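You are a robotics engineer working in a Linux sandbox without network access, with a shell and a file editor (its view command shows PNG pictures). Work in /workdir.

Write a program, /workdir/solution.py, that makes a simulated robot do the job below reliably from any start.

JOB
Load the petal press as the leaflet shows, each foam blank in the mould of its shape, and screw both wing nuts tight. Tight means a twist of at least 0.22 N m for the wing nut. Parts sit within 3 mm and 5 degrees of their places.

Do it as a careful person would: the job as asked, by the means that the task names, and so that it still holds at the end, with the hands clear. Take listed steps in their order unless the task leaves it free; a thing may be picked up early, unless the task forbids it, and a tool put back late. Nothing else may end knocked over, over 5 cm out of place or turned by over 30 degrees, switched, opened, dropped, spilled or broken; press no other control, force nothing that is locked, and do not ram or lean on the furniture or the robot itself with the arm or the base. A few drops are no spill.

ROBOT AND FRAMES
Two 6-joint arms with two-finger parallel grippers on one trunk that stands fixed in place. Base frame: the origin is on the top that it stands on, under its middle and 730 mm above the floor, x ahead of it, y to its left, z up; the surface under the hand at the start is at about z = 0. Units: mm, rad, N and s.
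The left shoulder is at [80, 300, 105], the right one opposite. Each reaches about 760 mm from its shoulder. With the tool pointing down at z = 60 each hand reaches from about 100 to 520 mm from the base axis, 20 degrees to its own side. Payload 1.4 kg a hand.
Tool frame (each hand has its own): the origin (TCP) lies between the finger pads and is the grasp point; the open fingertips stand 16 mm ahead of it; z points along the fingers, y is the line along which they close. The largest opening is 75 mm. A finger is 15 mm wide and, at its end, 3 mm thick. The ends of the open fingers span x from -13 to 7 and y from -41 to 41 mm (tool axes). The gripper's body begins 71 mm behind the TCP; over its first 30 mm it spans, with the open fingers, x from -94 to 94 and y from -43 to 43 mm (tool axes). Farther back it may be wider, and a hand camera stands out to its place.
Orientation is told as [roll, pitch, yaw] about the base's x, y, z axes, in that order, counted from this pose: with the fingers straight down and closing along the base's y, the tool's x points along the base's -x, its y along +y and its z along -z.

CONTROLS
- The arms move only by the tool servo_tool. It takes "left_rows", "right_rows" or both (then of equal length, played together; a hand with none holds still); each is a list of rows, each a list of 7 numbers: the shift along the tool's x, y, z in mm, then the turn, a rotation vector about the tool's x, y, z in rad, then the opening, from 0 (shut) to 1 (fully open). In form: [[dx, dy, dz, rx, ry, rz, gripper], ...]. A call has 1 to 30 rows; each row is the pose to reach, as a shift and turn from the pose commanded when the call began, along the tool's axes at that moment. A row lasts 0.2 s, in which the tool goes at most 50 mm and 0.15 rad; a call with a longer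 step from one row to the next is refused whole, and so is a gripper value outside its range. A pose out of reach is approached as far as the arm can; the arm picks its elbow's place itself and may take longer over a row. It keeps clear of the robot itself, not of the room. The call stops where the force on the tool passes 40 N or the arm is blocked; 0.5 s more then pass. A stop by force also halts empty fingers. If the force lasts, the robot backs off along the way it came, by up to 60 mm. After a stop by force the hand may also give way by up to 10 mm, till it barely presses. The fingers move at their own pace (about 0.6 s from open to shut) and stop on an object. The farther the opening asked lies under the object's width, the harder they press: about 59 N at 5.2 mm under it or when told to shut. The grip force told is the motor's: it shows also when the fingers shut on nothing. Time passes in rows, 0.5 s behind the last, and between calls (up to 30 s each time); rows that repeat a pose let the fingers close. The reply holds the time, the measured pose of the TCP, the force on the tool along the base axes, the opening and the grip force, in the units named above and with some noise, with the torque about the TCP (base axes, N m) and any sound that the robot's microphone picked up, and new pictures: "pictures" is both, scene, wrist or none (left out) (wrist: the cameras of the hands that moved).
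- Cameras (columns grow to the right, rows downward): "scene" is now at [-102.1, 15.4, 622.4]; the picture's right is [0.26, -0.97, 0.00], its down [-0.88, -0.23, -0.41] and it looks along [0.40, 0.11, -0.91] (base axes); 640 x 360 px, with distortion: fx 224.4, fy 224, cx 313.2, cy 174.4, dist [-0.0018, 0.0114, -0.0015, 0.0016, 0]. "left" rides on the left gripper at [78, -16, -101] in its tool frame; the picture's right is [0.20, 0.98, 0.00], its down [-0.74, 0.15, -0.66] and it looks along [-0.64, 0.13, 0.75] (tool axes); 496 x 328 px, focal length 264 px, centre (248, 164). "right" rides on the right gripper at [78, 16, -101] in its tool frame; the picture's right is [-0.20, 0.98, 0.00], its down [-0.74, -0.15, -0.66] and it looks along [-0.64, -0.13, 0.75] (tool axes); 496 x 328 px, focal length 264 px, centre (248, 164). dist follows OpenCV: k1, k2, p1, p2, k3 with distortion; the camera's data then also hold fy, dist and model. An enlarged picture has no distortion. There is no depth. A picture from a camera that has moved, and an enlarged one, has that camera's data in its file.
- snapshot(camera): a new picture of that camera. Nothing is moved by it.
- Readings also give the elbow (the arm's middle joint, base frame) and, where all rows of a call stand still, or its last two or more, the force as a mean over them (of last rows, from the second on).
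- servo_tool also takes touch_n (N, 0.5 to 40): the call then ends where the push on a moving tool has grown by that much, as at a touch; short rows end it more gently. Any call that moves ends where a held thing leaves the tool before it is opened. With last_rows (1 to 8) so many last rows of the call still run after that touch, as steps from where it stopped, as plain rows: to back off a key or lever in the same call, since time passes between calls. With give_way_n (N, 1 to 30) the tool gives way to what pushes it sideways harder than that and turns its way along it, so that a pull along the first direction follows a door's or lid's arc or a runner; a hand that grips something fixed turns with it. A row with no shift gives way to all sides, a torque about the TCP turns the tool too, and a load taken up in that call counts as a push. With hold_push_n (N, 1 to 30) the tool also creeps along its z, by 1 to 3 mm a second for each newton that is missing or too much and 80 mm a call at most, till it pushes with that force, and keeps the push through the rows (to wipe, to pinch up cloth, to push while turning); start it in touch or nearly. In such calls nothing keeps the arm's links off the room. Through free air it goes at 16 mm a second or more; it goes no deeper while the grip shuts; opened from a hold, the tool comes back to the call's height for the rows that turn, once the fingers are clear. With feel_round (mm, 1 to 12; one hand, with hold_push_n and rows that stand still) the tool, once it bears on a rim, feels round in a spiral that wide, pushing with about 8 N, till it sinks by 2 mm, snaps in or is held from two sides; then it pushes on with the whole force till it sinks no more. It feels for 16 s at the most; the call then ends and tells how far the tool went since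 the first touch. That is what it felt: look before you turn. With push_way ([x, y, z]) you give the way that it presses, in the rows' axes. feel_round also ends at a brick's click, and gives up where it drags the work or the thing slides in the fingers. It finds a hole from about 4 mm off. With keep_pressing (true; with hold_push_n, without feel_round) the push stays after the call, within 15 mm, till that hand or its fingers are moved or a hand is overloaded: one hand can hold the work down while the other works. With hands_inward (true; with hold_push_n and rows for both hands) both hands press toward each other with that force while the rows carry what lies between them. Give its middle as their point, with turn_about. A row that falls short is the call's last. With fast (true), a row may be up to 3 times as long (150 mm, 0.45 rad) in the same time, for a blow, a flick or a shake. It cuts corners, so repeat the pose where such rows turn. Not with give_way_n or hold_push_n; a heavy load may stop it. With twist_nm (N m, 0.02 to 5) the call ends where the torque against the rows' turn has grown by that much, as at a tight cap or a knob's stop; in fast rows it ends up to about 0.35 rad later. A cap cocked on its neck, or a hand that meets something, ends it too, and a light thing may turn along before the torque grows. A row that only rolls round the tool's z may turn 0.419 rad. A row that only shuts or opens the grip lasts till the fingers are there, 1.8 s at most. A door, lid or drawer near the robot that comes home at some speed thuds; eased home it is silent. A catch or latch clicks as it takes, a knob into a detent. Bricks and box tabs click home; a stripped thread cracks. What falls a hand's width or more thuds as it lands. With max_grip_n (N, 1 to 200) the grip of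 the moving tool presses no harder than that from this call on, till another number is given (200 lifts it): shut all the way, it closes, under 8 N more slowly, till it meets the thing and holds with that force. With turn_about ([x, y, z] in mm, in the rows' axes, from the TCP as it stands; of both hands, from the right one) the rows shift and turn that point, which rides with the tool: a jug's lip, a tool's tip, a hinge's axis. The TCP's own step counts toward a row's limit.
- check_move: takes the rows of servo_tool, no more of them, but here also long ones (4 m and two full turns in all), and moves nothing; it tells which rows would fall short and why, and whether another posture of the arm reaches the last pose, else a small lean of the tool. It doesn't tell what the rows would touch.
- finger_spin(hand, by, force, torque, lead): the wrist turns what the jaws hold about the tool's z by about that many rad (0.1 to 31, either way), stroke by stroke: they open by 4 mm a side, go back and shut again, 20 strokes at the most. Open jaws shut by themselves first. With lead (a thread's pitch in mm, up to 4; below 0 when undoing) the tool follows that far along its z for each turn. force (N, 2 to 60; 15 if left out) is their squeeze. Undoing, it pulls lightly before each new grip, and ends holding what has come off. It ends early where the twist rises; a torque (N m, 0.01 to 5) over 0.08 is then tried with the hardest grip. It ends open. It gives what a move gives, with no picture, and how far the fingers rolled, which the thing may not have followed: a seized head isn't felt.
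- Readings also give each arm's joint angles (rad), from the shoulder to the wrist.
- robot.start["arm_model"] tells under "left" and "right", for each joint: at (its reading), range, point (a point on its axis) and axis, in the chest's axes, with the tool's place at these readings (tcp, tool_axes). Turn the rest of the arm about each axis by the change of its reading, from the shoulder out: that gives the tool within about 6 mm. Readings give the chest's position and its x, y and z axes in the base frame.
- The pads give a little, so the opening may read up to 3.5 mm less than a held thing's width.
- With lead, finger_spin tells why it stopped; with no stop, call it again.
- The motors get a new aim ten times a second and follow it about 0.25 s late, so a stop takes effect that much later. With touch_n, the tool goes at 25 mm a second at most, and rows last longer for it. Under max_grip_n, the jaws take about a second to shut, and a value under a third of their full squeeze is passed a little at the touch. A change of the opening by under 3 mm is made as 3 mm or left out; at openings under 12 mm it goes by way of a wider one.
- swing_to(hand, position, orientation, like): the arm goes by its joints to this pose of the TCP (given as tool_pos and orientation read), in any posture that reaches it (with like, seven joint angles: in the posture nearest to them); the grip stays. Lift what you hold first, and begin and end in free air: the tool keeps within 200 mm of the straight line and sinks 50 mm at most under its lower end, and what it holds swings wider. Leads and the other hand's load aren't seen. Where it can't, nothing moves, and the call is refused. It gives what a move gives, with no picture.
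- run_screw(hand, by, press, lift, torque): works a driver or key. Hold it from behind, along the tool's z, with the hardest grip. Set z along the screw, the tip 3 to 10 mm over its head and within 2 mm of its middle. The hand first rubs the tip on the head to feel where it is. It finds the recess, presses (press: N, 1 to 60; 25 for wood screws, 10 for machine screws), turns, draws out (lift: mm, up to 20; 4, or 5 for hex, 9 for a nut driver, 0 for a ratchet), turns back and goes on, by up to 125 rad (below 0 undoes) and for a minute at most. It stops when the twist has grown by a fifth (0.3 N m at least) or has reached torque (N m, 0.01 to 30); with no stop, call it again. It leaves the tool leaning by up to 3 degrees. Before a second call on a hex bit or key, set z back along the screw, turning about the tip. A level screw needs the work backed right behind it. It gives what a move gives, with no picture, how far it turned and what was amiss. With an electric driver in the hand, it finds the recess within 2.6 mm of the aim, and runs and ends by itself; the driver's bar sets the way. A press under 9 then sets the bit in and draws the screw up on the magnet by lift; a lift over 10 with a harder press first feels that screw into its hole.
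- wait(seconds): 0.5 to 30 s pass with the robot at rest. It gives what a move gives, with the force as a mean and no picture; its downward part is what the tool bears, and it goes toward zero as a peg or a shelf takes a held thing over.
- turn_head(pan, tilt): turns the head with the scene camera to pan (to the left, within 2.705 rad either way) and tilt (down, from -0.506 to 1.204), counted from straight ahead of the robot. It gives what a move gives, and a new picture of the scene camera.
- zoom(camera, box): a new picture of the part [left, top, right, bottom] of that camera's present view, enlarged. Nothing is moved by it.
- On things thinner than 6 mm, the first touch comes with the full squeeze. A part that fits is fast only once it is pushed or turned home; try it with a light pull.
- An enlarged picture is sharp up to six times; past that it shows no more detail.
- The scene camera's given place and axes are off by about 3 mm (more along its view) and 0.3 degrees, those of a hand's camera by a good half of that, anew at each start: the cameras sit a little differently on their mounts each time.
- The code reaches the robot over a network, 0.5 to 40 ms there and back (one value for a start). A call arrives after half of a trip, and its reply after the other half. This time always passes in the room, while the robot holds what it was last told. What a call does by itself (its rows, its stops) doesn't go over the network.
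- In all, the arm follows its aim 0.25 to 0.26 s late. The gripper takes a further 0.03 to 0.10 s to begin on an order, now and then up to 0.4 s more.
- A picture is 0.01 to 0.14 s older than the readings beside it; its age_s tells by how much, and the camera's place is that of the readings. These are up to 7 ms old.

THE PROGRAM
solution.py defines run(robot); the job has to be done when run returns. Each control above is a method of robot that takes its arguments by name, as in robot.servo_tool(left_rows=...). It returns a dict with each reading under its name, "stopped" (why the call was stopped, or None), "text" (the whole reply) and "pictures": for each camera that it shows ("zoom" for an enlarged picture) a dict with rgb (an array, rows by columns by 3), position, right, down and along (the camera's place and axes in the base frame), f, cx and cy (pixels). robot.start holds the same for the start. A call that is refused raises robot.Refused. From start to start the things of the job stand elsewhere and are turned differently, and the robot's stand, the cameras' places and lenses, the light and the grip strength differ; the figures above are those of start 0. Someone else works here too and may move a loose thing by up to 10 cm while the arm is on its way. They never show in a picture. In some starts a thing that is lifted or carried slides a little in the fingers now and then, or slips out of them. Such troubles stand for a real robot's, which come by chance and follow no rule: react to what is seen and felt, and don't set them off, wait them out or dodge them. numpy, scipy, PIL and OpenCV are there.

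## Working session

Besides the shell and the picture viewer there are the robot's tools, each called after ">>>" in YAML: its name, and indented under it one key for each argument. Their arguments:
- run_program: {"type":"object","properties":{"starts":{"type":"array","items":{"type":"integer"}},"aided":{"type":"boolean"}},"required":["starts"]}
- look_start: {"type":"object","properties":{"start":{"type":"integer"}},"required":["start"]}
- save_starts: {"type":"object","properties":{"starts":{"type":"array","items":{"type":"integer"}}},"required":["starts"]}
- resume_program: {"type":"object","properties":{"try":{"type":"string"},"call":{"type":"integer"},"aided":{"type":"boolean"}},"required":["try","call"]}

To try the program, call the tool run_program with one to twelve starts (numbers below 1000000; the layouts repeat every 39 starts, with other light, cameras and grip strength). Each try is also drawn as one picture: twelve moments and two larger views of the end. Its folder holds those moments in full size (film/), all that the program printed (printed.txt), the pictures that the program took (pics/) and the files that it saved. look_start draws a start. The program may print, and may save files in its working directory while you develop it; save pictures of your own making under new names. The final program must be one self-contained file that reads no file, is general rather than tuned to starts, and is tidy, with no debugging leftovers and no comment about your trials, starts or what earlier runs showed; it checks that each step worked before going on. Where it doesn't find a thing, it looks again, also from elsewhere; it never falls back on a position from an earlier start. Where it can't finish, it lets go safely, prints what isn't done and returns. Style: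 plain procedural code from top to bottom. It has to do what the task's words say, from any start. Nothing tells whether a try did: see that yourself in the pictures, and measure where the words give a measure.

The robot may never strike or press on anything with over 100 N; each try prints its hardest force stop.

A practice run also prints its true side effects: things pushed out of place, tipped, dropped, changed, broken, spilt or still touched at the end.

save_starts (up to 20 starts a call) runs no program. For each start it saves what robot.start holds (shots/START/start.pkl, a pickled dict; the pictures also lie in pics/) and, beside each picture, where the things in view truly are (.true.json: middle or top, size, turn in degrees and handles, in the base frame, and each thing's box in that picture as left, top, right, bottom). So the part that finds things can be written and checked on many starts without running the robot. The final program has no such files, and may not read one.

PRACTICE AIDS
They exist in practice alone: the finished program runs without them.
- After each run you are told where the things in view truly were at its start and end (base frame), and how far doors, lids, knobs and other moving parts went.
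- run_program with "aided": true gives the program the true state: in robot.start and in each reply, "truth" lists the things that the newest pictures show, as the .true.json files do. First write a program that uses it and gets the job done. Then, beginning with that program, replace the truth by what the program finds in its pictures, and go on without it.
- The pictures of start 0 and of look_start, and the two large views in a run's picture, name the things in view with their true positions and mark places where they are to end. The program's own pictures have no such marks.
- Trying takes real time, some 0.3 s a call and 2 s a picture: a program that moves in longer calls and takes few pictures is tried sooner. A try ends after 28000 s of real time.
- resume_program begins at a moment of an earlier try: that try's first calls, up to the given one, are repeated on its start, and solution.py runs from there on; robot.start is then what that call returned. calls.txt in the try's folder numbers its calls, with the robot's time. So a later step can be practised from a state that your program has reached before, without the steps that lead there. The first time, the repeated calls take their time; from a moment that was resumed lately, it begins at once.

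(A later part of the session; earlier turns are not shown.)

>>> run_program:
  starts: [162,161,158,163,168,169,170,171]
  aided: true

```text
start 162: the program ran to its end; ended at 1806 s after 1383 calls; force stops 0; side effects: none; picture: runs/066_start162/film.png
truly, at the start (base frame, mm): press base middle [317.0, 214.0, 59.0], turned 173.0 degrees; petal mould middle [359.0, 550.0, 12.0], turned -99.0 degrees; leaf blank middle [375.0, 385.0, 16.0], turned -90.0 degrees; mould cover middle [506.0, -212.0, 12.0], turned -96.0 degrees; petal mould middle [544.0, 520.0, 11.0], turned -3.0 degrees; lily blank middle [480.0, 385.0, 16.0], turned -90.0 degrees; mould cover middle [364.0, -141.0, 12.0], turned 105.0 degrees; petal mould middle [205.0, 590.0, 11.0], turned -146.0 degrees; tulip blank middle [270.0, 385.0, 16.0], turned -90.0 degrees; mould cover middle [198.0, -51.0, 11.0], turned -159.0 degrees; clamp bar middle [437.0, 99.0, 7.0], turned -1.0 degrees; washer middle [315.0, 35.0, 15.0], turned 90.0 degrees; washer middle [315.0, -27.0, 15.0], turned 90.0 degrees; wing nut middle [59.0, -96.0, 9.0], turned -56.0 degrees; wing nut middle [240.0, 72.0, 8.0], turned 111.0 degrees; parts board middle [375.0, 485.0, 7.0], turned -90.0 degrees
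truly, at the end (base frame, mm): press base middle [317.0, 216.0, 59.0], turned 174.0 degrees; petal mould middle [316.0, 216.0, 20.0], turned 174.0 degrees; leaf blank middle [351.0, 274.0, 1.0], turned 165.0 degrees; mould cover middle [506.0, -212.0, 12.0], turned -96.0 degrees; petal mould middle [544.0, 520.0, 11.0], turned -3.0 degrees; lily blank middle [480.0, 385.0, 16.0], turned -90.0 degrees; mould cover middle [364.0, -141.0, 12.0], turned 105.0 degrees; petal mould middle [205.0, 590.0, 11.0], turned -146.0 degrees; tulip blank middle [270.0, 385.0, 16.0], turned -90.0 degrees; mould cover middle [198.0, -51.0, 11.0], turned -159.0 degrees; clamp bar middle [437.0, 99.0, 7.0], turned -1.0 degrees; washer middle [315.0, 35.0, 15.0], turned 90.0 degrees; washer middle [315.0, -27.0, 15.0], turned 90.0 degrees; wing nut middle [59.0, -96.0, 9.0], turned -56.0 degrees; wing nut middle [240.0, 72.0, 8.0], turned 111.0 degrees
! dropping leaf (array([365.99, 298.53,   9.  ]), np.float64(155.03695301720782))
! setback: dropped for the test
! setback: the fingers have missed the leaf
! setback: the fingers have missed the leaf
! setback: the leaf needs another grasp
! slip leaf [362.17 291.66  37.63]
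! setback: the leaf has slipped out of the fingers
! setback: the leaf is out of reach
! setback: the leaf is out of reach
! setback: the leaf is out of reach
! setback: the leaf is out of reach
! setback: the leaf is out of reach
! setback: the leaf is out of reach
Giving up: the leaf is out of reach
Not done (not in place, or not tight): leaf, blue cover, orange mould, lily

start 161: the program ran to its end; ended at 622 s after 403 calls; force stops 1, the hardest at 40 N; side effects: none; picture: runs/066_start161/film.png
truly, at the start (base frame, mm): press base middle [402.0, 188.0, 59.0], turned 120.0 degrees; petal mould middle [364.0, 551.0, 12.0], turned -93.0 degrees; leaf blank middle [354.0, 389.0, 16.0], turned -93.0 degrees; mould cover middle [526.0, -174.0, 12.0], turned -169.0 degrees; petal mould middle [508.0, 588.0, 12.0], turned -68.0 degrees; lily blank middle [459.0, 383.0, 16.0], turned -93.0 degrees; mould cover middle [353.0, -195.0, 12.0], turned 57.0 degrees; petal mould middle [208.0, 572.0, 12.0], turned -93.0 degrees; tulip blank middle [250.0, 395.0, 16.0], turned -93.0 degrees; mould cover middle [202.0, -201.0, 11.0], turned -101.0 degrees; clamp bar middle [440.0, 5.0, 13.0], turned 0.0 degrees; washer middle [315.0, 35.0, 15.0], turned 90.0 degrees; washer middle [315.0, -27.0, 15.0], turned 90.0 degrees; wing nut middle [142.0, 45.0, 9.0], turned 57.0 degrees; wing nut middle [91.0, -64.0, 9.0], turned 168.0 degrees; parts board middle [360.0, 489.0, 7.0], turned -93.0 degrees
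truly, at the end (base frame, mm): press base middle [402.0, 188.0, 59.0], turned 120.0 degrees; petal mould middle [402.0, 189.0, 20.0], turned 120.0 degrees; leaf blank middle [283.0, 264.0, 1.0], turned 172.0 degrees; mould cover middle [526.0, -174.0, 12.0], turned -169.0 degrees; petal mould middle [508.0, 588.0, 12.0], turned -68.0 degrees; lily blank middle [459.0, 383.0, 16.0], turned -93.0 degrees; mould cover middle [353.0, -195.0, 12.0], turned 57.0 degrees; petal mould middle [208.0, 572.0, 12.0], turned -93.0 degrees; tulip blank middle [250.0, 395.0, 16.0], turned -93.0 degrees; mould cover middle [202.0, -201.0, 11.0], turned -101.0 degrees; clamp bar middle [440.0, 5.0, 13.0], turned 0.0 degrees; washer middle [315.0, 35.0, 15.0], turned 90.0 degrees; washer middle [315.0, -27.0, 15.0], turned 90.0 degrees; wing nut middle [142.0, 45.0, 9.0], turned 57.0 degrees; wing nut middle [91.0, -64.0, 9.0], turned 168.0 degrees
! dropping leaf (array([261.35, 307.43,   9.  ]), np.float64(-162.284819699154))
! setback: dropped for the test
! slip leaf [254.57 306.45  45.05]
! setback: the leaf has slipped out of the fingers
! setback: the fingers have missed the leaf
! slip leaf [259.68 303.83  40.15]
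! setback: the leaf has slipped out of the fingers
! setback: the fingers have missed the leaf
! slip leaf [268.55 297.7   46.64]
! setback: the leaf has slipped out of the fingers
! setback: the fingers have missed the leaf
! setback: the fingers have missed the leaf
! setback: the fingers have missed the leaf
! slip leaf [271.73 267.28  40.89]
! setback: the leaf has slipped out of the fingers
! setback: the fingers have missed the leaf
! slip leaf [273.75 267.48  42.11]
Giving up: the leaf has slipped out of the fingers
Not done (not in place, or not tight): leaf, blue cover, orange mould, lily

start 158: the program ran to its end; ended at 735 s after 527 calls; force stops 0; side effects: none; picture: runs/066_start158/film.png
truly, at the start (base frame, mm): press base middle [385.0, 252.0, 59.0], turned -48.0 degrees; petal mould middle [354.0, 649.0, 12.0], turned -55.0 degrees; leaf blank middle [351.0, 458.0, 16.0], turned -89.0 degrees; mould cover middle [506.0, -91.0, 12.0], turned 158.0 degrees; petal mould middle [502.0, 634.0, 12.0], turned -60.0 degrees; lily blank middle [456.0, 460.0, 16.0], turned -89.0 degrees; mould cover middle [375.0, -107.0, 12.0], turned -90.0 degrees; petal mould middle [149.0, 598.0, 10.0], turned 67.0 degrees; mould cover middle [270.0, -107.0, 12.0], turned -90.0 degrees; clamp bar middle [440.0, 67.0, 13.0], turned 16.0 degrees; washer middle [315.0, 85.0, 15.0], turned 90.0 degrees; washer middle [315.0, 23.0, 15.0], turned 90.0 degrees; wing nut middle [118.0, 12.0, 9.0], turned 3.0 degrees; wing nut middle [242.0, 94.0, 15.0], turned -13.0 degrees; leaflet middle [643.0, 245.0, 133.0], turned -90.0 degrees; parts board middle [375.0, -45.0, 7.0], turned -90.0 degrees
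truly, at the end (base frame, mm): press base middle [385.0, 252.0, 59.0], turned -48.0 degrees; petal mould middle [386.0, 252.0, 20.0], turned -48.0 degrees; mould cover middle [385.0, 251.0, 32.0], turned -48.0 degrees; petal mould middle [385.0, 252.0, 44.0], turned 132.0 degrees; lily blank middle [385.0, 252.0, 48.0], turned -47.0 degrees; mould cover middle [375.0, -107.0, 12.0], turned -90.0 degrees; petal mould middle [149.0, 598.0, 10.0], turned 67.0 degrees; tulip blank middle [246.0, 455.0, 16.0], turned -89.0 degrees; mould cover middle [270.0, -107.0, 12.0], turned -90.0 degrees; clamp bar middle [440.0, 67.0, 13.0], turned 16.0 degrees; washer middle [315.0, 85.0, 15.0], turned 90.0 degrees; washer middle [315.0, 23.0, 15.0], turned 90.0 degrees; wing nut middle [118.0, 12.0, 9.0], turned 3.0 degrees; wing nut middle [239.0, 95.0, 14.0], turned -13.0 degrees
! dropping leaf (array([205.48, 363.36,   9.  ]), np.float64(139.04123119170146))
! setback: dropped for the test
! slip leaf [270.14 341.74 177.38]
! setback: the leaf isn't in its place
! setback: the fingers have missed the leaf
! dropping lily (array([233.97, 356.91,   9.  ]), np.float64(135.25289300577523))
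! setback: dropped for the test
! setback: the fingers have missed the lily
! setback: the fingers have missed the lily
! slip lily [236.44 359.78  43.12]
! setback: the lily has slipped out of the fingers
! setback: the lily is out of reach
! setback: the lily is out of reach
! setback: the lily isn't where it was
The press is loaded and both wing nuts are tight.

start 163: the program ran to its end; ended at 602 s after 421 calls; force stops 1, the hardest at 40 N; side effects: none; picture: runs/066_start163/film.png
truly, at the start (base frame, mm): press base middle [400.0, 187.0, 59.0], turned 106.0 degrees; petal mould middle [362.0, 647.0, 12.0], turned -120.0 degrees; leaf blank middle [375.0, 385.0, 16.0], turned -90.0 degrees; mould cover middle [491.0, -184.0, 12.0], turned -79.0 degrees; petal mould middle [539.0, 504.0, 12.0], turned -178.0 degrees; lily blank middle [480.0, 385.0, 16.0], turned -90.0 degrees; mould cover middle [370.0, -142.0, 12.0], turned 83.0 degrees; petal mould middle [208.0, 518.0, 12.0], turned 59.0 degrees; tulip blank middle [270.0, 385.0, 16.0], turned -90.0 degrees; mould cover middle [232.0, -146.0, 12.0], turned 33.0 degrees; clamp bar middle [440.0, 5.0, 13.0], turned 0.0 degrees; washer middle [315.0, 35.0, 15.0], turned 90.0 degrees; washer middle [315.0, -27.0, 15.0], turned 90.0 degrees; wing nut middle [160.0, 34.0, 9.0], turned -135.0 degrees; wing nut middle [232.0, -44.0, 15.0], turned -36.0 degrees; parts board middle [375.0, 485.0, 7.0], turned -90.0 degrees
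truly, at the end (base frame, mm): press base middle [400.0, 187.0, 59.0], turned 106.0 degrees; petal mould middle [401.0, 188.0, 20.0], turned 106.0 degrees; mould cover middle [400.0, 188.0, 32.0], turned -74.0 degrees; petal mould middle [400.0, 187.0, 44.0], turned 106.0 degrees; lily blank middle [400.0, 188.0, 48.0], turned 108.0 degrees; mould cover middle [370.0, -142.0, 12.0], turned 83.0 degrees; petal mould middle [208.0, 518.0, 12.0], turned 59.0 degrees; tulip blank middle [270.0, 385.0, 16.0], turned -90.0 degrees; mould cover middle [232.0, -146.0, 12.0], turned 33.0 degrees; clamp bar middle [440.0, 5.0, 13.0], turned 0.0 degrees; washer middle [315.0, 35.0, 15.0], turned 90.0 degrees; washer middle [315.0, -27.0, 15.0], turned 90.0 degrees; wing nut middle [160.0, 34.0, 9.0], turned -135.0 degrees; wing nut middle [235.0, -45.0, 14.0], turned -36.0 degrees
! dropping leaf (array([208.45, 288.31,   9.  ]), np.float64(101.35661351367567))
! setback: dropped for the test
! setback: the fingers have missed the leaf
! setback: the fingers have missed the leaf
! slip leaf [206.74 291.17  39.17]
! setback: the leaf has slipped out of the fingers
! dropping lily (array([235.99, 290.02,   9.  ]), np.float64(51.14543868993869))
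! setback: dropped for the test
The press is loaded and both wing nuts are tight.

start 168: the program ran to its end; ended at 462 s after 369 calls; force stops 0; side effects: none; picture: runs/066_start168/film.png
truly, at the start (base frame, mm): press base middle [394.0, 256.0, 59.0], turned 163.0 degrees; petal mould middle [373.0, 596.0, 12.0], turned -90.0 degrees; leaf blank middle [374.0, 434.0, 16.0], turned -90.0 degrees; mould cover middle [456.0, -116.0, 12.0], turned 85.0 degrees; petal mould middle [532.0, 566.0, 12.0], turned -42.0 degrees; lily blank middle [479.0, 435.0, 16.0], turned -90.0 degrees; mould cover middle [375.0, -107.0, 12.0], turned -90.0 degrees; petal mould middle [201.0, 619.0, 11.0], turned -31.0 degrees; tulip blank middle [269.0, 434.0, 16.0], turned -90.0 degrees; mould cover middle [237.0, -134.0, 12.0], turned -62.0 degrees; clamp bar middle [440.0, 55.0, 13.0], turned 0.0 degrees; washer middle [315.0, 85.0, 15.0], turned 90.0 degrees; washer middle [315.0, 23.0, 15.0], turned 90.0 degrees; wing nut middle [226.0, -3.0, 15.0], turned -127.0 degrees; wing nut middle [149.0, 76.0, 9.0], turned -180.0 degrees; parts board middle [373.0, 534.0, 7.0], turned -90.0 degrees
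truly, at the end (base frame, mm): press base middle [394.0, 256.0, 59.0], turned 163.0 degrees; petal mould middle [394.0, 256.0, 20.0], turned 164.0 degrees; leaf blank middle [367.0, 367.0, 2.0], turned 174.0 degrees; mould cover middle [456.0, -116.0, 12.0], turned 85.0 degrees; petal mould middle [534.0, 572.0, 12.0], turned -42.0 degrees; lily blank middle [480.0, 441.0, 16.0], turned -90.0 degrees; mould cover middle [375.0, -107.0, 12.0], turned -90.0 degrees; petal mould middle [202.0, 625.0, 11.0], turned -30.0 degrees; tulip blank middle [270.0, 441.0, 16.0], turned -90.0 degrees; mould cover middle [237.0, -134.0, 12.0], turned -62.0 degrees; clamp bar middle [440.0, 55.0, 13.0], turned 0.0 degrees; washer middle [315.0, 85.0, 15.0], turned 90.0 degrees; washer middle [315.0, 23.0, 15.0], turned 90.0 degrees; wing nut middle [226.0, -3.0, 15.0], turned -127.0 degrees; wing nut middle [149.0, 76.0, 9.0], turned -180.0 degrees
! dropping leaf (array([390.94, 341.4 ,   9.  ]), np.float64(179.63277310329588))
! setback: dropped for the test
! setback: the fingers have missed the leaf
! setback: the fingers have missed the leaf
! setback: the fingers have missed the leaf
! setback: the fingers have missed the leaf
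! setback: the fingers have missed the leaf
! setback: the fingers have missed the leaf
! setback: the fingers have missed the leaf
! setback: the fingers have missed the leaf
! setback: the fingers have missed the leaf
! setback: the fingers have missed the leaf
Giving up: the fingers have missed the leaf
Not done (not in place, or not tight): leaf, blue cover, orange mould, lily

start 169: the program ran to its end; ended at 622 s after 426 calls; force stops 3, the hardest at 40 N; side effects: none; picture: runs/066_start169/film.png
truly, at the start (base frame, mm): press base middle [272.0, 242.0, 59.0], turned -39.0 degrees; petal mould middle [317.0, 617.0, 12.0], turned -88.0 degrees; leaf blank middle [323.0, 455.0, 16.0], turned -88.0 degrees; mould cover middle [489.0, -194.0, 11.0], turned 76.0 degrees; petal mould middle [436.0, 678.0, 12.0], turned 55.0 degrees; lily blank middle [428.0, 459.0, 16.0], turned -88.0 degrees; mould cover middle [305.0, -141.0, 12.0], turned -105.0 degrees; petal mould middle [201.0, 684.0, 12.0], turned 91.0 degrees; mould cover middle [152.0, -155.0, 11.0], turned -97.0 degrees; clamp bar middle [387.0, 40.0, 13.0], turned -1.0 degrees; washer middle [262.0, 71.0, 15.0], turned 89.0 degrees; washer middle [261.0, 9.0, 15.0], turned 89.0 degrees; wing nut middle [163.0, 82.0, 15.0], turned -68.0 degrees; wing nut middle [19.0, 114.0, 9.0], turned -89.0 degrees; leaflet middle [596.0, 256.0, 133.0], turned -90.0 degrees; parts board middle [320.0, -59.0, 7.0], turned -91.0 degrees
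truly, at the end (base frame, mm): press base middle [272.0, 242.0, 59.0], turned -39.0 degrees; petal mould middle [271.0, 241.0, 20.0], turned 141.0 degrees; leaf blank middle [210.0, 178.0, 1.0], turned -159.0 degrees; mould cover middle [489.0, -194.0, 11.0], turned 76.0 degrees; petal mould middle [436.0, 678.0, 12.0], turned 55.0 degrees; lily blank middle [428.0, 459.0, 16.0], turned -88.0 degrees; mould cover middle [305.0, -141.0, 12.0], turned -105.0 degrees; petal mould middle [201.0, 684.0, 12.0], turned 91.0 degrees; tulip blank middle [218.0, 451.0, 16.0], turned -88.0 degrees; mould cover middle [152.0, -155.0, 11.0], turned -97.0 degrees; clamp bar middle [387.0, 40.0, 13.0], turned -1.0 degrees; washer middle [262.0, 71.0, 15.0], turned 89.0 degrees; washer middle [261.0, 9.0, 15.0], turned 89.0 degrees; wing nut middle [163.0, 82.0, 15.0], turned -68.0 degrees; wing nut middle [19.0, 114.0, 9.0], turned -89.0 degrees
! dropping leaf (array([257.64, 360.83,   9.  ]), np.float64(158.03554580228877))
! setback: dropped for the test
! setback: the fingers have missed the leaf
! setback: the fingers have missed the leaf
! slip leaf [175.74 162.19  37.63]
! setback: the leaf has slipped out of the fingers
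! setback: the fingers have missed the leaf
! setback: the fingers have missed the leaf
! slip leaf [188.18 156.72  45.87]
! setback: the leaf has slipped out of the fingers
! slip leaf [190.06 158.06  38.51]
! setback: the leaf has slipped out of the fingers
! setback: the fingers have missed the leaf
! setback: the fingers have missed the leaf
! setback: the fingers have missed the leaf
! slip leaf [197.99 174.45  40.13]
Giving up: the leaf has slipped out of the fingers
Not done (not in place, or not tight): leaf, blue cover, orange mould, lily

start 170: the program ran to its end; ended at 468 s after 368 calls; force stops 0; side effects: none; picture: runs/066_start170/film.png
truly, at the start (base frame, mm): press base middle [305.0, 204.0, 59.0], turned -18.0 degrees; petal mould middle [353.0, 590.0, 12.0], turned 120.0 degrees; leaf blank middle [339.0, 400.0, 16.0], turned -94.0 degrees; mould cover middle [475.0, -186.0, 12.0], turned -145.0 degrees; petal mould middle [504.0, 548.0, 12.0], turned 74.0 degrees; lily blank middle [444.0, 393.0, 16.0], turned -94.0 degrees; mould cover middle [340.0, -170.0, 12.0], turned -89.0 degrees; petal mould middle [121.0, 474.0, 9.0], turned 118.0 degrees; mould cover middle [229.0, -244.0, 12.0], turned -112.0 degrees; clamp bar middle [419.0, 14.0, 13.0], turned -121.0 degrees; washer middle [276.0, 21.0, 15.0], turned 91.0 degrees; washer middle [277.0, -41.0, 15.0], turned 91.0 degrees; wing nut middle [237.0, 43.0, 15.0], turned 99.0 degrees; wing nut middle [263.0, -108.0, 15.0], turned -18.0 degrees; parts board middle [339.0, -108.0, 7.0], turned -89.0 degrees; parts board middle [346.0, 500.0, 7.0], turned -94.0 degrees
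truly, at the end (base frame, mm): press base middle [305.0, 204.0, 59.0], turned -18.0 degrees; petal mould middle [305.0, 205.0, 20.0], turned 162.0 degrees; mould cover middle [306.0, 204.0, 32.0], turned -18.0 degrees; petal mould middle [306.0, 204.0, 44.0], turned -18.0 degrees; lily blank middle [305.0, 204.0, 48.0], turned 162.0 degrees; mould cover middle [340.0, -170.0, 12.0], turned -89.0 degrees; petal mould middle [121.0, 474.0, 9.0], turned 118.0 degrees; tulip blank middle [235.0, 406.0, 16.0], turned -94.0 degrees; mould cover middle [229.0, -244.0, 12.0], turned -112.0 degrees; clamp bar middle [419.0, 14.0, 13.0], turned -121.0 degrees; washer middle [276.0, 21.0, 15.0], turned 91.0 degrees; washer middle [277.0, -41.0, 15.0], turned 91.0 degrees; wing nut middle [238.0, 41.0, 14.0], turned 99.0 degrees; wing nut middle [266.0, -108.0, 14.0], turned -18.0 degrees
! dropping leaf (array([325.72, 313.77,   9.  ]), np.float64(141.02385626568912))
! setback: dropped for the test
! slip leaf [317.27 317.51  38.81]
! setback: the leaf has slipped out of the fingers
! dropping lily (array([307.88, 312.48,   9.  ]), np.float64(-142.5127710181497))
! setback: dropped for the test
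The press is loaded and both wing nuts are tight.

start 171: the program ran to its end; ended at 690 s after 468 calls; force stops 1, the hardest at 40 N; side effects: none; picture: runs/066_start171/film.png
truly, at the start (base frame, mm): press base middle [315.0, 201.0, 59.0], turned 40.0 degrees; petal mould middle [352.0, 637.0, 12.0], turned 172.0 degrees; leaf blank middle [375.0, 385.0, 16.0], turned -90.0 degrees; mould cover middle [489.0, -217.0, 12.0], turned -119.0 degrees; petal mould middle [541.0, 528.0, 12.0], turned 178.0 degrees; lily blank middle [480.0, 385.0, 16.0], turned -90.0 degrees; mould cover middle [375.0, -157.0, 12.0], turned -90.0 degrees; petal mould middle [109.0, 491.0, 6.0], turned 116.0 degrees; tulip blank middle [270.0, 385.0, 16.0], turned -90.0 degrees; mould cover middle [199.0, -197.0, 11.0], turned 170.0 degrees; clamp bar middle [492.0, -24.0, 13.0], turned 84.0 degrees; washer middle [315.0, 35.0, 15.0], turned 90.0 degrees; washer middle [315.0, -27.0, 15.0], turned 90.0 degrees; wing nut middle [171.0, 35.0, 9.0], turned 53.0 degrees; wing nut middle [253.0, -81.0, 15.0], turned 172.0 degrees; parts board middle [375.0, 485.0, 7.0], turned -90.0 degrees
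truly, at the end (base frame, mm): press base middle [315.0, 201.0, 59.0], turned 40.0 degrees; petal mould middle [315.0, 201.0, 20.0], turned -140.0 degrees; leaf blank middle [141.0, -98.0, 2.0], turned -82.0 degrees; mould cover middle [489.0, -217.0, 12.0], turned -119.0 degrees; petal mould middle [541.0, 528.0, 12.0], turned 178.0 degrees; lily blank middle [480.0, 385.0, 16.0], turned -90.0 degrees; mould cover middle [375.0, -157.0, 12.0], turned -90.0 degrees; petal mould middle [109.0, 491.0, 6.0], turned 116.0 degrees; tulip blank middle [270.0, 385.0, 16.0], turned -90.0 degrees; mould cover middle [199.0, -197.0, 11.0], turned 170.0 degrees; clamp bar middle [492.0, -24.0, 13.0], turned 84.0 degrees; washer middle [315.0, 35.0, 15.0], turned 90.0 degrees; washer middle [315.0, -27.0, 15.0], turned 90.0 degrees; wing nut middle [171.0, 35.0, 9.0], turned 53.0 degrees; wing nut middle [253.0, -81.0, 15.0], turned 172.0 degrees
! dropping leaf (array([226.6 , 306.15,   9.  ]), np.float64(-178.72956543211214))
! setback: dropped for the test
! setback: the fingers have missed the leaf
! setback: the fingers have missed the leaf
! slip leaf [229.04 284.67  36.84]
! setback: the leaf has slipped out of the fingers
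! setback: the fingers have missed the leaf
! setback: the fingers have missed the leaf
! setback: the fingers have missed the leaf
! setback: the fingers have missed the leaf
! setback: the fingers have missed the leaf
! setback: the fingers have missed the leaf
! slip leaf [162.35 -87.9   47.79]
! setback: the leaf has slipped out of the fingers
Giving up: the fingers have missed the leaf
Not done (not in place, or not tight): leaf, blue cover, orange mould, lily
```

```bash
cd /workdir && for s in 161 171; do echo == $s; a=$(grep -n "dropped for the test" runs/066_start$s/log.txt | head -1| cut -d: -f1); sed -n "$a,\$p" runs/066_start$s/log.txt | grep -E "TRUTH leaf|shove|setback|gripped|align|way |STOPPED|slip " | cut -c1-175 | head -62; done
```

```text
== 161
! setback: dropped for the test
   way left [  4.41  -0.   -14.03  -0.   -16.    -0.  ]
   TRUTH leaf blank (258.0, 305.0, 2.0) -163.0 0
   align 1 [ 0.09  0.48  0.9  -0.02 -0.34  0.1 ]
   STOPPED stopped in row 2 (left hand): the held thing left the tool; the commanded pose is now the measured one left t=201 F=[-1.2 -0.9 -0.4] M=[-0.04 -0.01  0.  ] w=29.7 g=
   gripped leaf: 26.5 of 34.0, 5.3 N
! slip leaf [254.57 306.45  45.05]
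! setback: the leaf has slipped out of the fingers
   way left [  4.41  -0.   -14.03  -0.   -16.    -0.  ]
   TRUTH leaf blank (260.0, 304.0, 2.0) -165.0 0
   align 1 [-0.3  -0.11  0.4  -0.14 -0.3  -0.08]
   STOPPED stopped in row 1 (left hand): the held thing left the tool; the commanded pose is now the measured one left t=236 F=[-1.8 -0.4  0.9] M=[ 0.01 -0.05  0.02] w=28.5 g=
   STOPPED stopped in row 3 (left hand): the held thing left the tool; the commanded pose is now the measured one left t=238 F=[-0.7  0.7  2. ] M=[0.02 0.06 0.  ] w=14.3 g=0.5
   gripped leaf: 0.0 of 34.0, 2.9 N
! setback: the fingers have missed the leaf
   way left [  4.41  -0.   -14.03  -0.   -16.    -0.  ]
   TRUTH leaf blank (264.0, 303.0, 2.0) -170.0 0
   align 0 [-0.57  0.17  0.41 -0.34 -0.33 -0.1 ]
   gripped leaf: 28.3 of 34.0, 2.6 N
   STOPPED stopped in row 4 (left hand): the held thing left the tool; the commanded pose is now the measured one left t=254 F=[-0.1  0.4  0.2] M=[-0.02  0.01  0.02] w=0.0 g=0
! slip leaf [259.68 303.83  40.15]
! setback: the leaf has slipped out of the fingers
   TRUTH leaf blank (270.0, 303.0, 2.0) -175.0 0
   way left [  4.41  -0.   -14.03  -0.   -16.    -0.  ]
   align 0 [ 0.1   0.41  0.7  -0.11  0.09 -0.15]
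   gripped leaf: 0.0 of 34.0, 0.0 N
! setback: the fingers have missed the leaf
   way left [  4.41  -0.   -14.03  -0.   -16.    -0.  ]
   TRUTH leaf blank (272.0, 297.0, 2.0) -174.0 0
   align 1 [ 0.01  0.27  0.69 -0.73 -0.17 -0.02]
   gripped leaf: 24.0 of 34.0, 2.9 N
! slip leaf [268.55 297.7   46.64]
! setback: the leaf has slipped out of the fingers
   TRUTH leaf blank (275.0, 292.0, 2.0) -178.0 0
   way left [  4.41  -0.   -14.03  -0.   -16.    -0.  ]
   align 1 [-0.36  0.44 -0.5  -0.11  0.3  -0.05]
   gripped leaf: 0.0 of 34.0, 2.8 N
! setback: the fingers have missed the leaf
   way left [  4.41  -0.   -14.03  -0.   -16.    -0.  ]
   TRUTH leaf blank (278.0, 278.0, 2.0) 178.0 0
   align 1 [ 0.94 -0.27  0.29 -0.21  0.28  0.03]
   gripped leaf: 0.0 of 34.0, 31.1 N
! setback: the fingers have missed the leaf
   TRUTH leaf blank (281.0, 266.0, 2.0) 172.0 0
   way left [  4.41  -0.   -14.03  -0.   -16.    -0.  ]
   align 1 [-0.48  0.45 -0.52 -0.07  0.48  0.11]
   STOPPED stopped in row 1 (left hand): the force on the tool passed its limit at 40 N (the readings are from after the stop); the commanded pose is now the measured one left
   gripped leaf: 0.4 of 34.0, 0.9 N
! setback: the fingers have missed the leaf
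   way left [  7.51  -0.   -13.94  -0.   -28.    -0.  ]
   TRUTH leaf blank (282.0, 263.0, 2.0) 171.0 1
   align 1 [ 0.43 -0.1  -0.17 -0.33  0.21 -0.23]
   gripped leaf: 31.7 of 34.0, 8.4 N
   STOPPED stopped in row 4 (left hand): the held thing left the tool; the commanded pose is now the measured one left t=521 F=[-0.6 -0.6 -0.2] M=[-0.01  0.    0.01] w=0.0 g=5
! slip leaf [271.73 267.28  40.89]
! setback: the leaf has slipped out of the fingers
   TRUTH leaf blank (283.0, 264.0, 1.0) 171.0 1
   way left [  4.41  -0.   -14.03  -0.   -16.    -0.  ]
   align 1 [ 0.25  0.54  0.85 -0.1  -0.37  0.15]
   gripped leaf: 0.0 of 34.0, 4.3 N
! setback: the fingers have missed the leaf
   way left [  7.51  -0.   -13.94  -0.   -28.    -0.  ]
== 171
! setback: dropped for the test
   shove 2.3268942487830166 ('left', array([205.55, 333.3 ,  24.39]), array([226.98, 281.56,  24.39]), array([-0.,  0., -1.]))
   TRUTH leaf blank (222.0, 306.0, 2.0) 1.0 0
   way left [ -2.23  -0.   -13.68   0.     8.     0.  ]
   TRUTH leaf blank (226.0, 293.0, 2.0) 5.0 0
   align 1 [ 0.4   0.47  0.5   0.05 -0.48 -0.04]
   gripped leaf: 0.0 of 34.0, 15.9 N
! setback: the fingers have missed the leaf
   way left [ -4.41  -0.   -14.03  -0.    16.     0.  ]
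   TRUTH leaf blank (225.0, 295.0, 2.0) 3.0 0
   align 1 [ 0.93  0.14  0.25 -0.15  0.21 -0.02]
   gripped leaf: 0.8 of 34.0, 0.2 N
! setback: the fingers have missed the leaf
   way left [ -5.99  -0.   -14.08  -0.    22.     0.  ]
   TRUTH leaf blank (223.0, 285.0, 2.0) 8.0 0
   align 1 [ 0.09  0.09  0.   -0.01  0.24  0.22]
   gripped leaf: 23.8 of 34.0, 6.0 N
   STOPPED stopped in row 3 (left hand): the held thing left the tool; the commanded pose is now the measured one left t=271 F=[ 0.1  0.  -1.4] M=[ 0.02  0.01 -0.01] w=0.0 g=3
! slip leaf [229.04 284.67  36.84]
! setback: the leaf has slipped out of the fingers
   TRUTH leaf blank (217.0, 287.0, 2.0) 5.0 0
   way left [ -2.23  -0.   -13.68   0.     8.     0.  ]
   align 1 [-0.29  0.02 -0.05 -0.49 -0.06  0.25]
   gripped leaf: 0.4 of 34.0, 0.0 N
! setback: the fingers have missed the leaf
   way left [ -5.99  -0.   -14.08  -0.    22.     0.  ]
   TRUTH leaf blank (217.0, 281.0, 2.0) 5.0 0
   align 1 [ 0.07 -0.79 -0.56  0.42  1.04 -0.4 ]
   gripped leaf: 0.4 of 34.0, 0.2 N
! setback: the fingers have missed the leaf
   TRUTH leaf blank (216.0, 264.0, 2.0) 9.0 0
   way left [  0.  -0. -13.   0.   0.   0.]
   align 0 [ 0.02 -0.44  1.06 -0.33  0.07  0.25]
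   gripped leaf: 0.0 of 34.0, 23.8 N
! setback: the fingers have missed the leaf
   way left [  0.  -0. -13.   0.   0.   0.]
   TRUTH leaf blank (214.0, 271.0, 2.0) 8.0 0
   align 1 [ 0.14  0.39 -0.45 -0.33  0.4   0.16]
   STOPPED stopped in row 2 (left hand): the held thing left the tool; the commanded pose is now the measured one left t=446 F=[-0.1 -0.8 -0.3] M=[ 0.   -0.01 -0.01] w=28.9 g=
   gripped leaf: 28.9 of 34.0, 3.7 N
   TRUTH leaf blank (214.0, 271.0, 27.0) 9.0 0
   TRUTH leaf blank (180.0, -79.0, 37.0) -80.0 2
   TRUTH leaf blank (180.0, -76.0, 2.0) -81.0 0
   way left [  4.41  -0.   -14.03  -0.   -16.    -0.  ]
   align 1 [ 0.35  0.11  1.42 -0.02  0.04 -0.02]
   gripped leaf: 0.8 of 34.0, 0.0 N
! setback: the fingers have missed the leaf
   TRUTH leaf blank (181.0, -76.0, 2.0) -81.0 0
   way left [  4.41  -0.   -14.03  -0.   -16.    -0.  ]
   align 2 [-0.35 -0.17  0.8   0.12 -0.13 -0.24]
   gripped leaf: 0.0 of 34.0, 15.0 N
! setback: the fingers have missed the leaf
   way left [  7.51  -0.   -13.94  -0.   -28.    -0.  ]
   TRUTH leaf blank (170.0, -81.0, 2.0) -74.0 0
   align 4 [ 0.08 -1.96  0.83 -0.5   0.31 -0.36]
   STOPPED stopped in row 1 (left hand): the force on the tool passed its limit at 40 N (the readings are from after the stop); the commanded pose is now the measured one left
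   gripped leaf: 0.0 of 34.0, 38.6 N
! setback: the fingers have missed the leaf
   TRUTH leaf blank (160.0, -91.0, 2.0) -79.0 0
   way left [  4.41  -0.   -14.03  -0.   -16.    -0.  ]
   align 1 [ 0.46 -0.55 -0.81 -0.22  0.21  0.12]
   gripped leaf: 22.6 of 34.0, 2.9 N
```

```bash
cd /workdir && for s in 162 168 169; do echo == $s; a=$(grep -n "dropped for the test" runs/066_start$s/log.txt | head -1| cut -d: -f1); sed -n "$a,\$p" runs/066_start$s/log.txt | grep -E "TRUTH leaf|shove|setback|gripped|align|STOPPED.*force" | sed 's/array//g; s/  */ /g' | cut -c1-135 | head -36; done
```

```text
== 162
! setback: dropped for the test
 TRUTH leaf blank (365.0, 297.0, 2.0) 155.0 0
 align 4 [ 0.93 0.14 0.95 -0.24 -0.25 -0.01]
 gripped leaf: 0.0 of 34.0, 17.1 N
! setback: the fingers have missed the leaf
 TRUTH leaf blank (365.0, 295.0, 2.0) 156.0 0
 align 1 [ 0.01 -0.13 0.61 -0.14 -0.04 -0.38]
 gripped leaf: 0.0 of 34.0, 34.0 N
! setback: the fingers have missed the leaf
 TRUTH leaf blank (368.0, 285.0, 2.0) 143.0 0
! setback: the leaf needs another grasp
 align 1 [ 0.09 0.16 -0.13 0. 0.2 0.03]
 gripped leaf: 31.3 of 34.0, 7.3 N
! setback: the leaf has slipped out of the fingers
 shove 15.409942818199315 ('left', ([410.35, 259.94, 25.07]), ([358.61, 281.37, 25.07]), ([ 0., -0., -1.]))
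 TRUTH leaf blank (370.0, 283.0, 2.0) 139.0 3
 shove 56.468000031172416 ('left', ([402.84, 282.67, 22.64]), ([346.84, 282.67, 22.64]), ([-0.03, -0.42, -0.91]))
 TRUTH leaf blank (363.0, 279.0, 2.0) 149.0 2
 shove 56.11247224647874 ('left', ([402.08, 280.39, 22.34]), ([346.08, 280.39, 22.34]), ([-0.03, -0.42, -0.91]))
 TRUTH leaf blank (360.0, 276.0, 2.0) 154.0 2
 shove 55.19950729415578 ('left', ([401.14, 279.78, 23.25]), ([345.14, 279.78, 23.25]), ([-0.03, -0.42, -0.91]))
 TRUTH leaf blank (360.0, 276.0, 2.0) 155.0 2
 shove 55.243967478269326 ('left', ([400.91, 279.57, 23.14]), ([344.91, 279.57, 23.14]), ([-0.04, -0.42, -0.91]))
 TRUTH leaf blank (359.0, 276.0, 1.0) 155.0 2
 shove 55.03240530425479 ('left', ([401.22, 279.96, 23.4 ]), ([345.22, 279.96, 23.4 ]), ([-0.03, -0.42, -0.91]))
 TRUTH leaf blank (359.0, 276.0, 2.0) 156.0 2
 shove 56.64503928995178 ('left', ([402.29, 280.08, 21.85]), ([346.29, 280.08, 21.85]), ([-0.03, -0.42, -0.91]))
 TRUTH leaf blank (358.0, 276.0, 1.0) 157.0 1
 shove 55.199618847420886 ('left', ([401.04, 279.36, 23.14]), ([345.04, 279.36, 23.14]), ([-0.04, -0.42, -0.91]))
 TRUTH leaf blank (357.0, 276.0, 1.0) 158.0 1
! setback: the leaf is out of reach
 shove 56.752465017542775 ('left', ([403.87, 280.2 , 22.1 ]), ([347.87, 280.2 , 22.1 ]), ([-0.03, -0.42, -0.91]))
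 shove 55.38809892297686 ('left', ([400.99, 279.39, 22.85]), ([344.99, 279.39, 22.85]), ([-0.04, -0.42, -0.91]))
 TRUTH leaf blank (357.0, 276.0, 1.0) 159.0 1
 shove 55.40535052747193 ('left', ([400.8 , 279.45, 22.79]), ([344.8 , 279.45, 22.79]), ([-0.04, -0.42, -0.91]))
 shove 55.34601483974227 ('left', ([400.61, 279.44, 22.77]), ([344.61, 279.44, 22.77]), ([-0.04, -0.42, -0.91]))
== 168
! setback: dropped for the test
 shove 25.088618140963117 ('left', ([325.62, 342.37, 23.31]), ([381.62, 342.37, 23.31]), ([ 0.05, -0.42, -0.91]))
 TRUTH leaf blank (392.0, 340.0, 2.0) 177.0 0
 shove 56.89615361814045 ('left', ([457.39, 307.26, 23.85]), ([405.65, 328.69, 23.85]), ([ 0.01, -0.42, -0.91]))
 TRUTH leaf blank (412.0, 327.0, 2.0) 167.0 0
 shove 18.190153212539947 ('left', ([416.86, 319.23, 23.51]), ([377.27, 358.83, 23.51]), ([ 0.03, -0.42, -0.91]))
 TRUTH leaf blank (393.0, 348.0, 2.0) 168.0 0
 TRUTH leaf blank (367.0, 367.0, 2.0) 174.0 0
 align 4 [-3.5 -0.31 6.41 -0.32 2.03 0.26]
! setback: the fingers have missed the leaf
 align 4 [ 5.25 2.71 7.02 -0.06 -0.07 -0.08]
! setback: the fingers have missed the leaf
 align 4 [-6.02 -1.57 7.09 -0.04 1.49 0.26]
! setback: the fingers have missed the leaf
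 align 4 [-1.8 -0.13 5.56 -0.13 1.75 0.36]
! setback: the fingers have missed the leaf
 align 4 [-1. 0.22 5.69 0. 0.28 0.01]
! setback: the fingers have missed the leaf
 align 4 [ 4.47 2. 7.01 -0.63 1.01 0.07]
! setback: the fingers have missed the leaf
 align 4 [-2.87 -0.45 5.82 -0.3 1.32 0.22]
! setback: the fingers have missed the leaf
 align 4 [-3.21 1.7 6.37 0.35 1.42 0.4 ]
! setback: the fingers have missed the leaf
 align 4 [-0.57 -0.53 5.99 0.5 0.69 -0.18]
! setback: the fingers have missed the leaf
 align 4 [ 4.05 1.4 6.78 -0.62 0.86 -0.04]
! setback: the fingers have missed the leaf
 align 4 [-5.43 -0.83 6.12 0.27 1.08 0.11]
== 169
! setback: dropped for the test
 TRUTH leaf blank (259.0, 360.0, 2.0) 158.0 0
 align 2 [-0.15 0.75 -0.86 0.18 0.23 -0.05]
 gripped leaf: 30.0 of 34.0, 2.6 N
 TRUTH leaf blank (260.0, 361.0, 28.0) 160.0 4
 TRUTH leaf blank (185.0, 162.0, 37.0) 169.0 4
 TRUTH leaf blank (180.0, 159.0, 2.0) 170.0 0
 align 0 [ 0.5 -0.68 0.48 -0.1 0.27 -0.02]
 STOPPED stopped in row 1 (left hand): the force on the tool passed its limit at 40 N (the readings are from after the stop); the comma
 gripped leaf: 0.0 of 34.0, 28.0 N
! setback: the fingers have missed the leaf
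 TRUTH leaf blank (183.0, 162.0, 2.0) 173.0 0
 align 1 [ 0.22 -0.11 0.29 0.19 0.49 -0.17]
 gripped leaf: 0.0 of 34.0, 18.1 N
! setback: the fingers have missed the leaf
 TRUTH leaf blank (185.0, 161.0, 2.0) 175.0 0
 align 2 [-0.07 -0.62 0.65 -0.32 0.83 -0.11]
 gripped leaf: 26.6 of 34.0, 4.0 N
! setback: the leaf has slipped out of the fingers
 TRUTH leaf blank (190.0, 163.0, 2.0) 180.0 0
 align 1 [ 0.25 -0.21 -0.93 0.65 0.67 0.1 ]
 gripped leaf: 0.0 of 34.0, 27.3 N
! setback: the fingers have missed the leaf
 TRUTH leaf blank (184.0, 163.0, 2.0) -166.0 0
 align 3 [-0.14 0.07 0.53 0.27 -0.33 0.05]
 STOPPED stopped in row 1 (left hand): the force on the tool passed its limit at 40 N (the readings are from after the stop); the comma
 gripped leaf: 9.2 of 34.0, 0.1 N
! setback: the fingers have missed the leaf
 TRUTH leaf blank (195.0, 160.0, 2.0) -170.0 0
 align 1 [-0.37 0.58 0.76 0.45 0.36 0.43]
 gripped leaf: 29.7 of 34.0, 2.3 N
! setback: the leaf has slipped out of the fingers
 TRUTH leaf blank (195.0, 161.0, 2.0) -171.0 0
 align 3 [ 0.16 -0.2 0.12 -0.04 -0.31 -0.34]
 gripped leaf: 25.1 of 34.0, 4.4 N
! setback: the leaf has slipped out of the fingers
```

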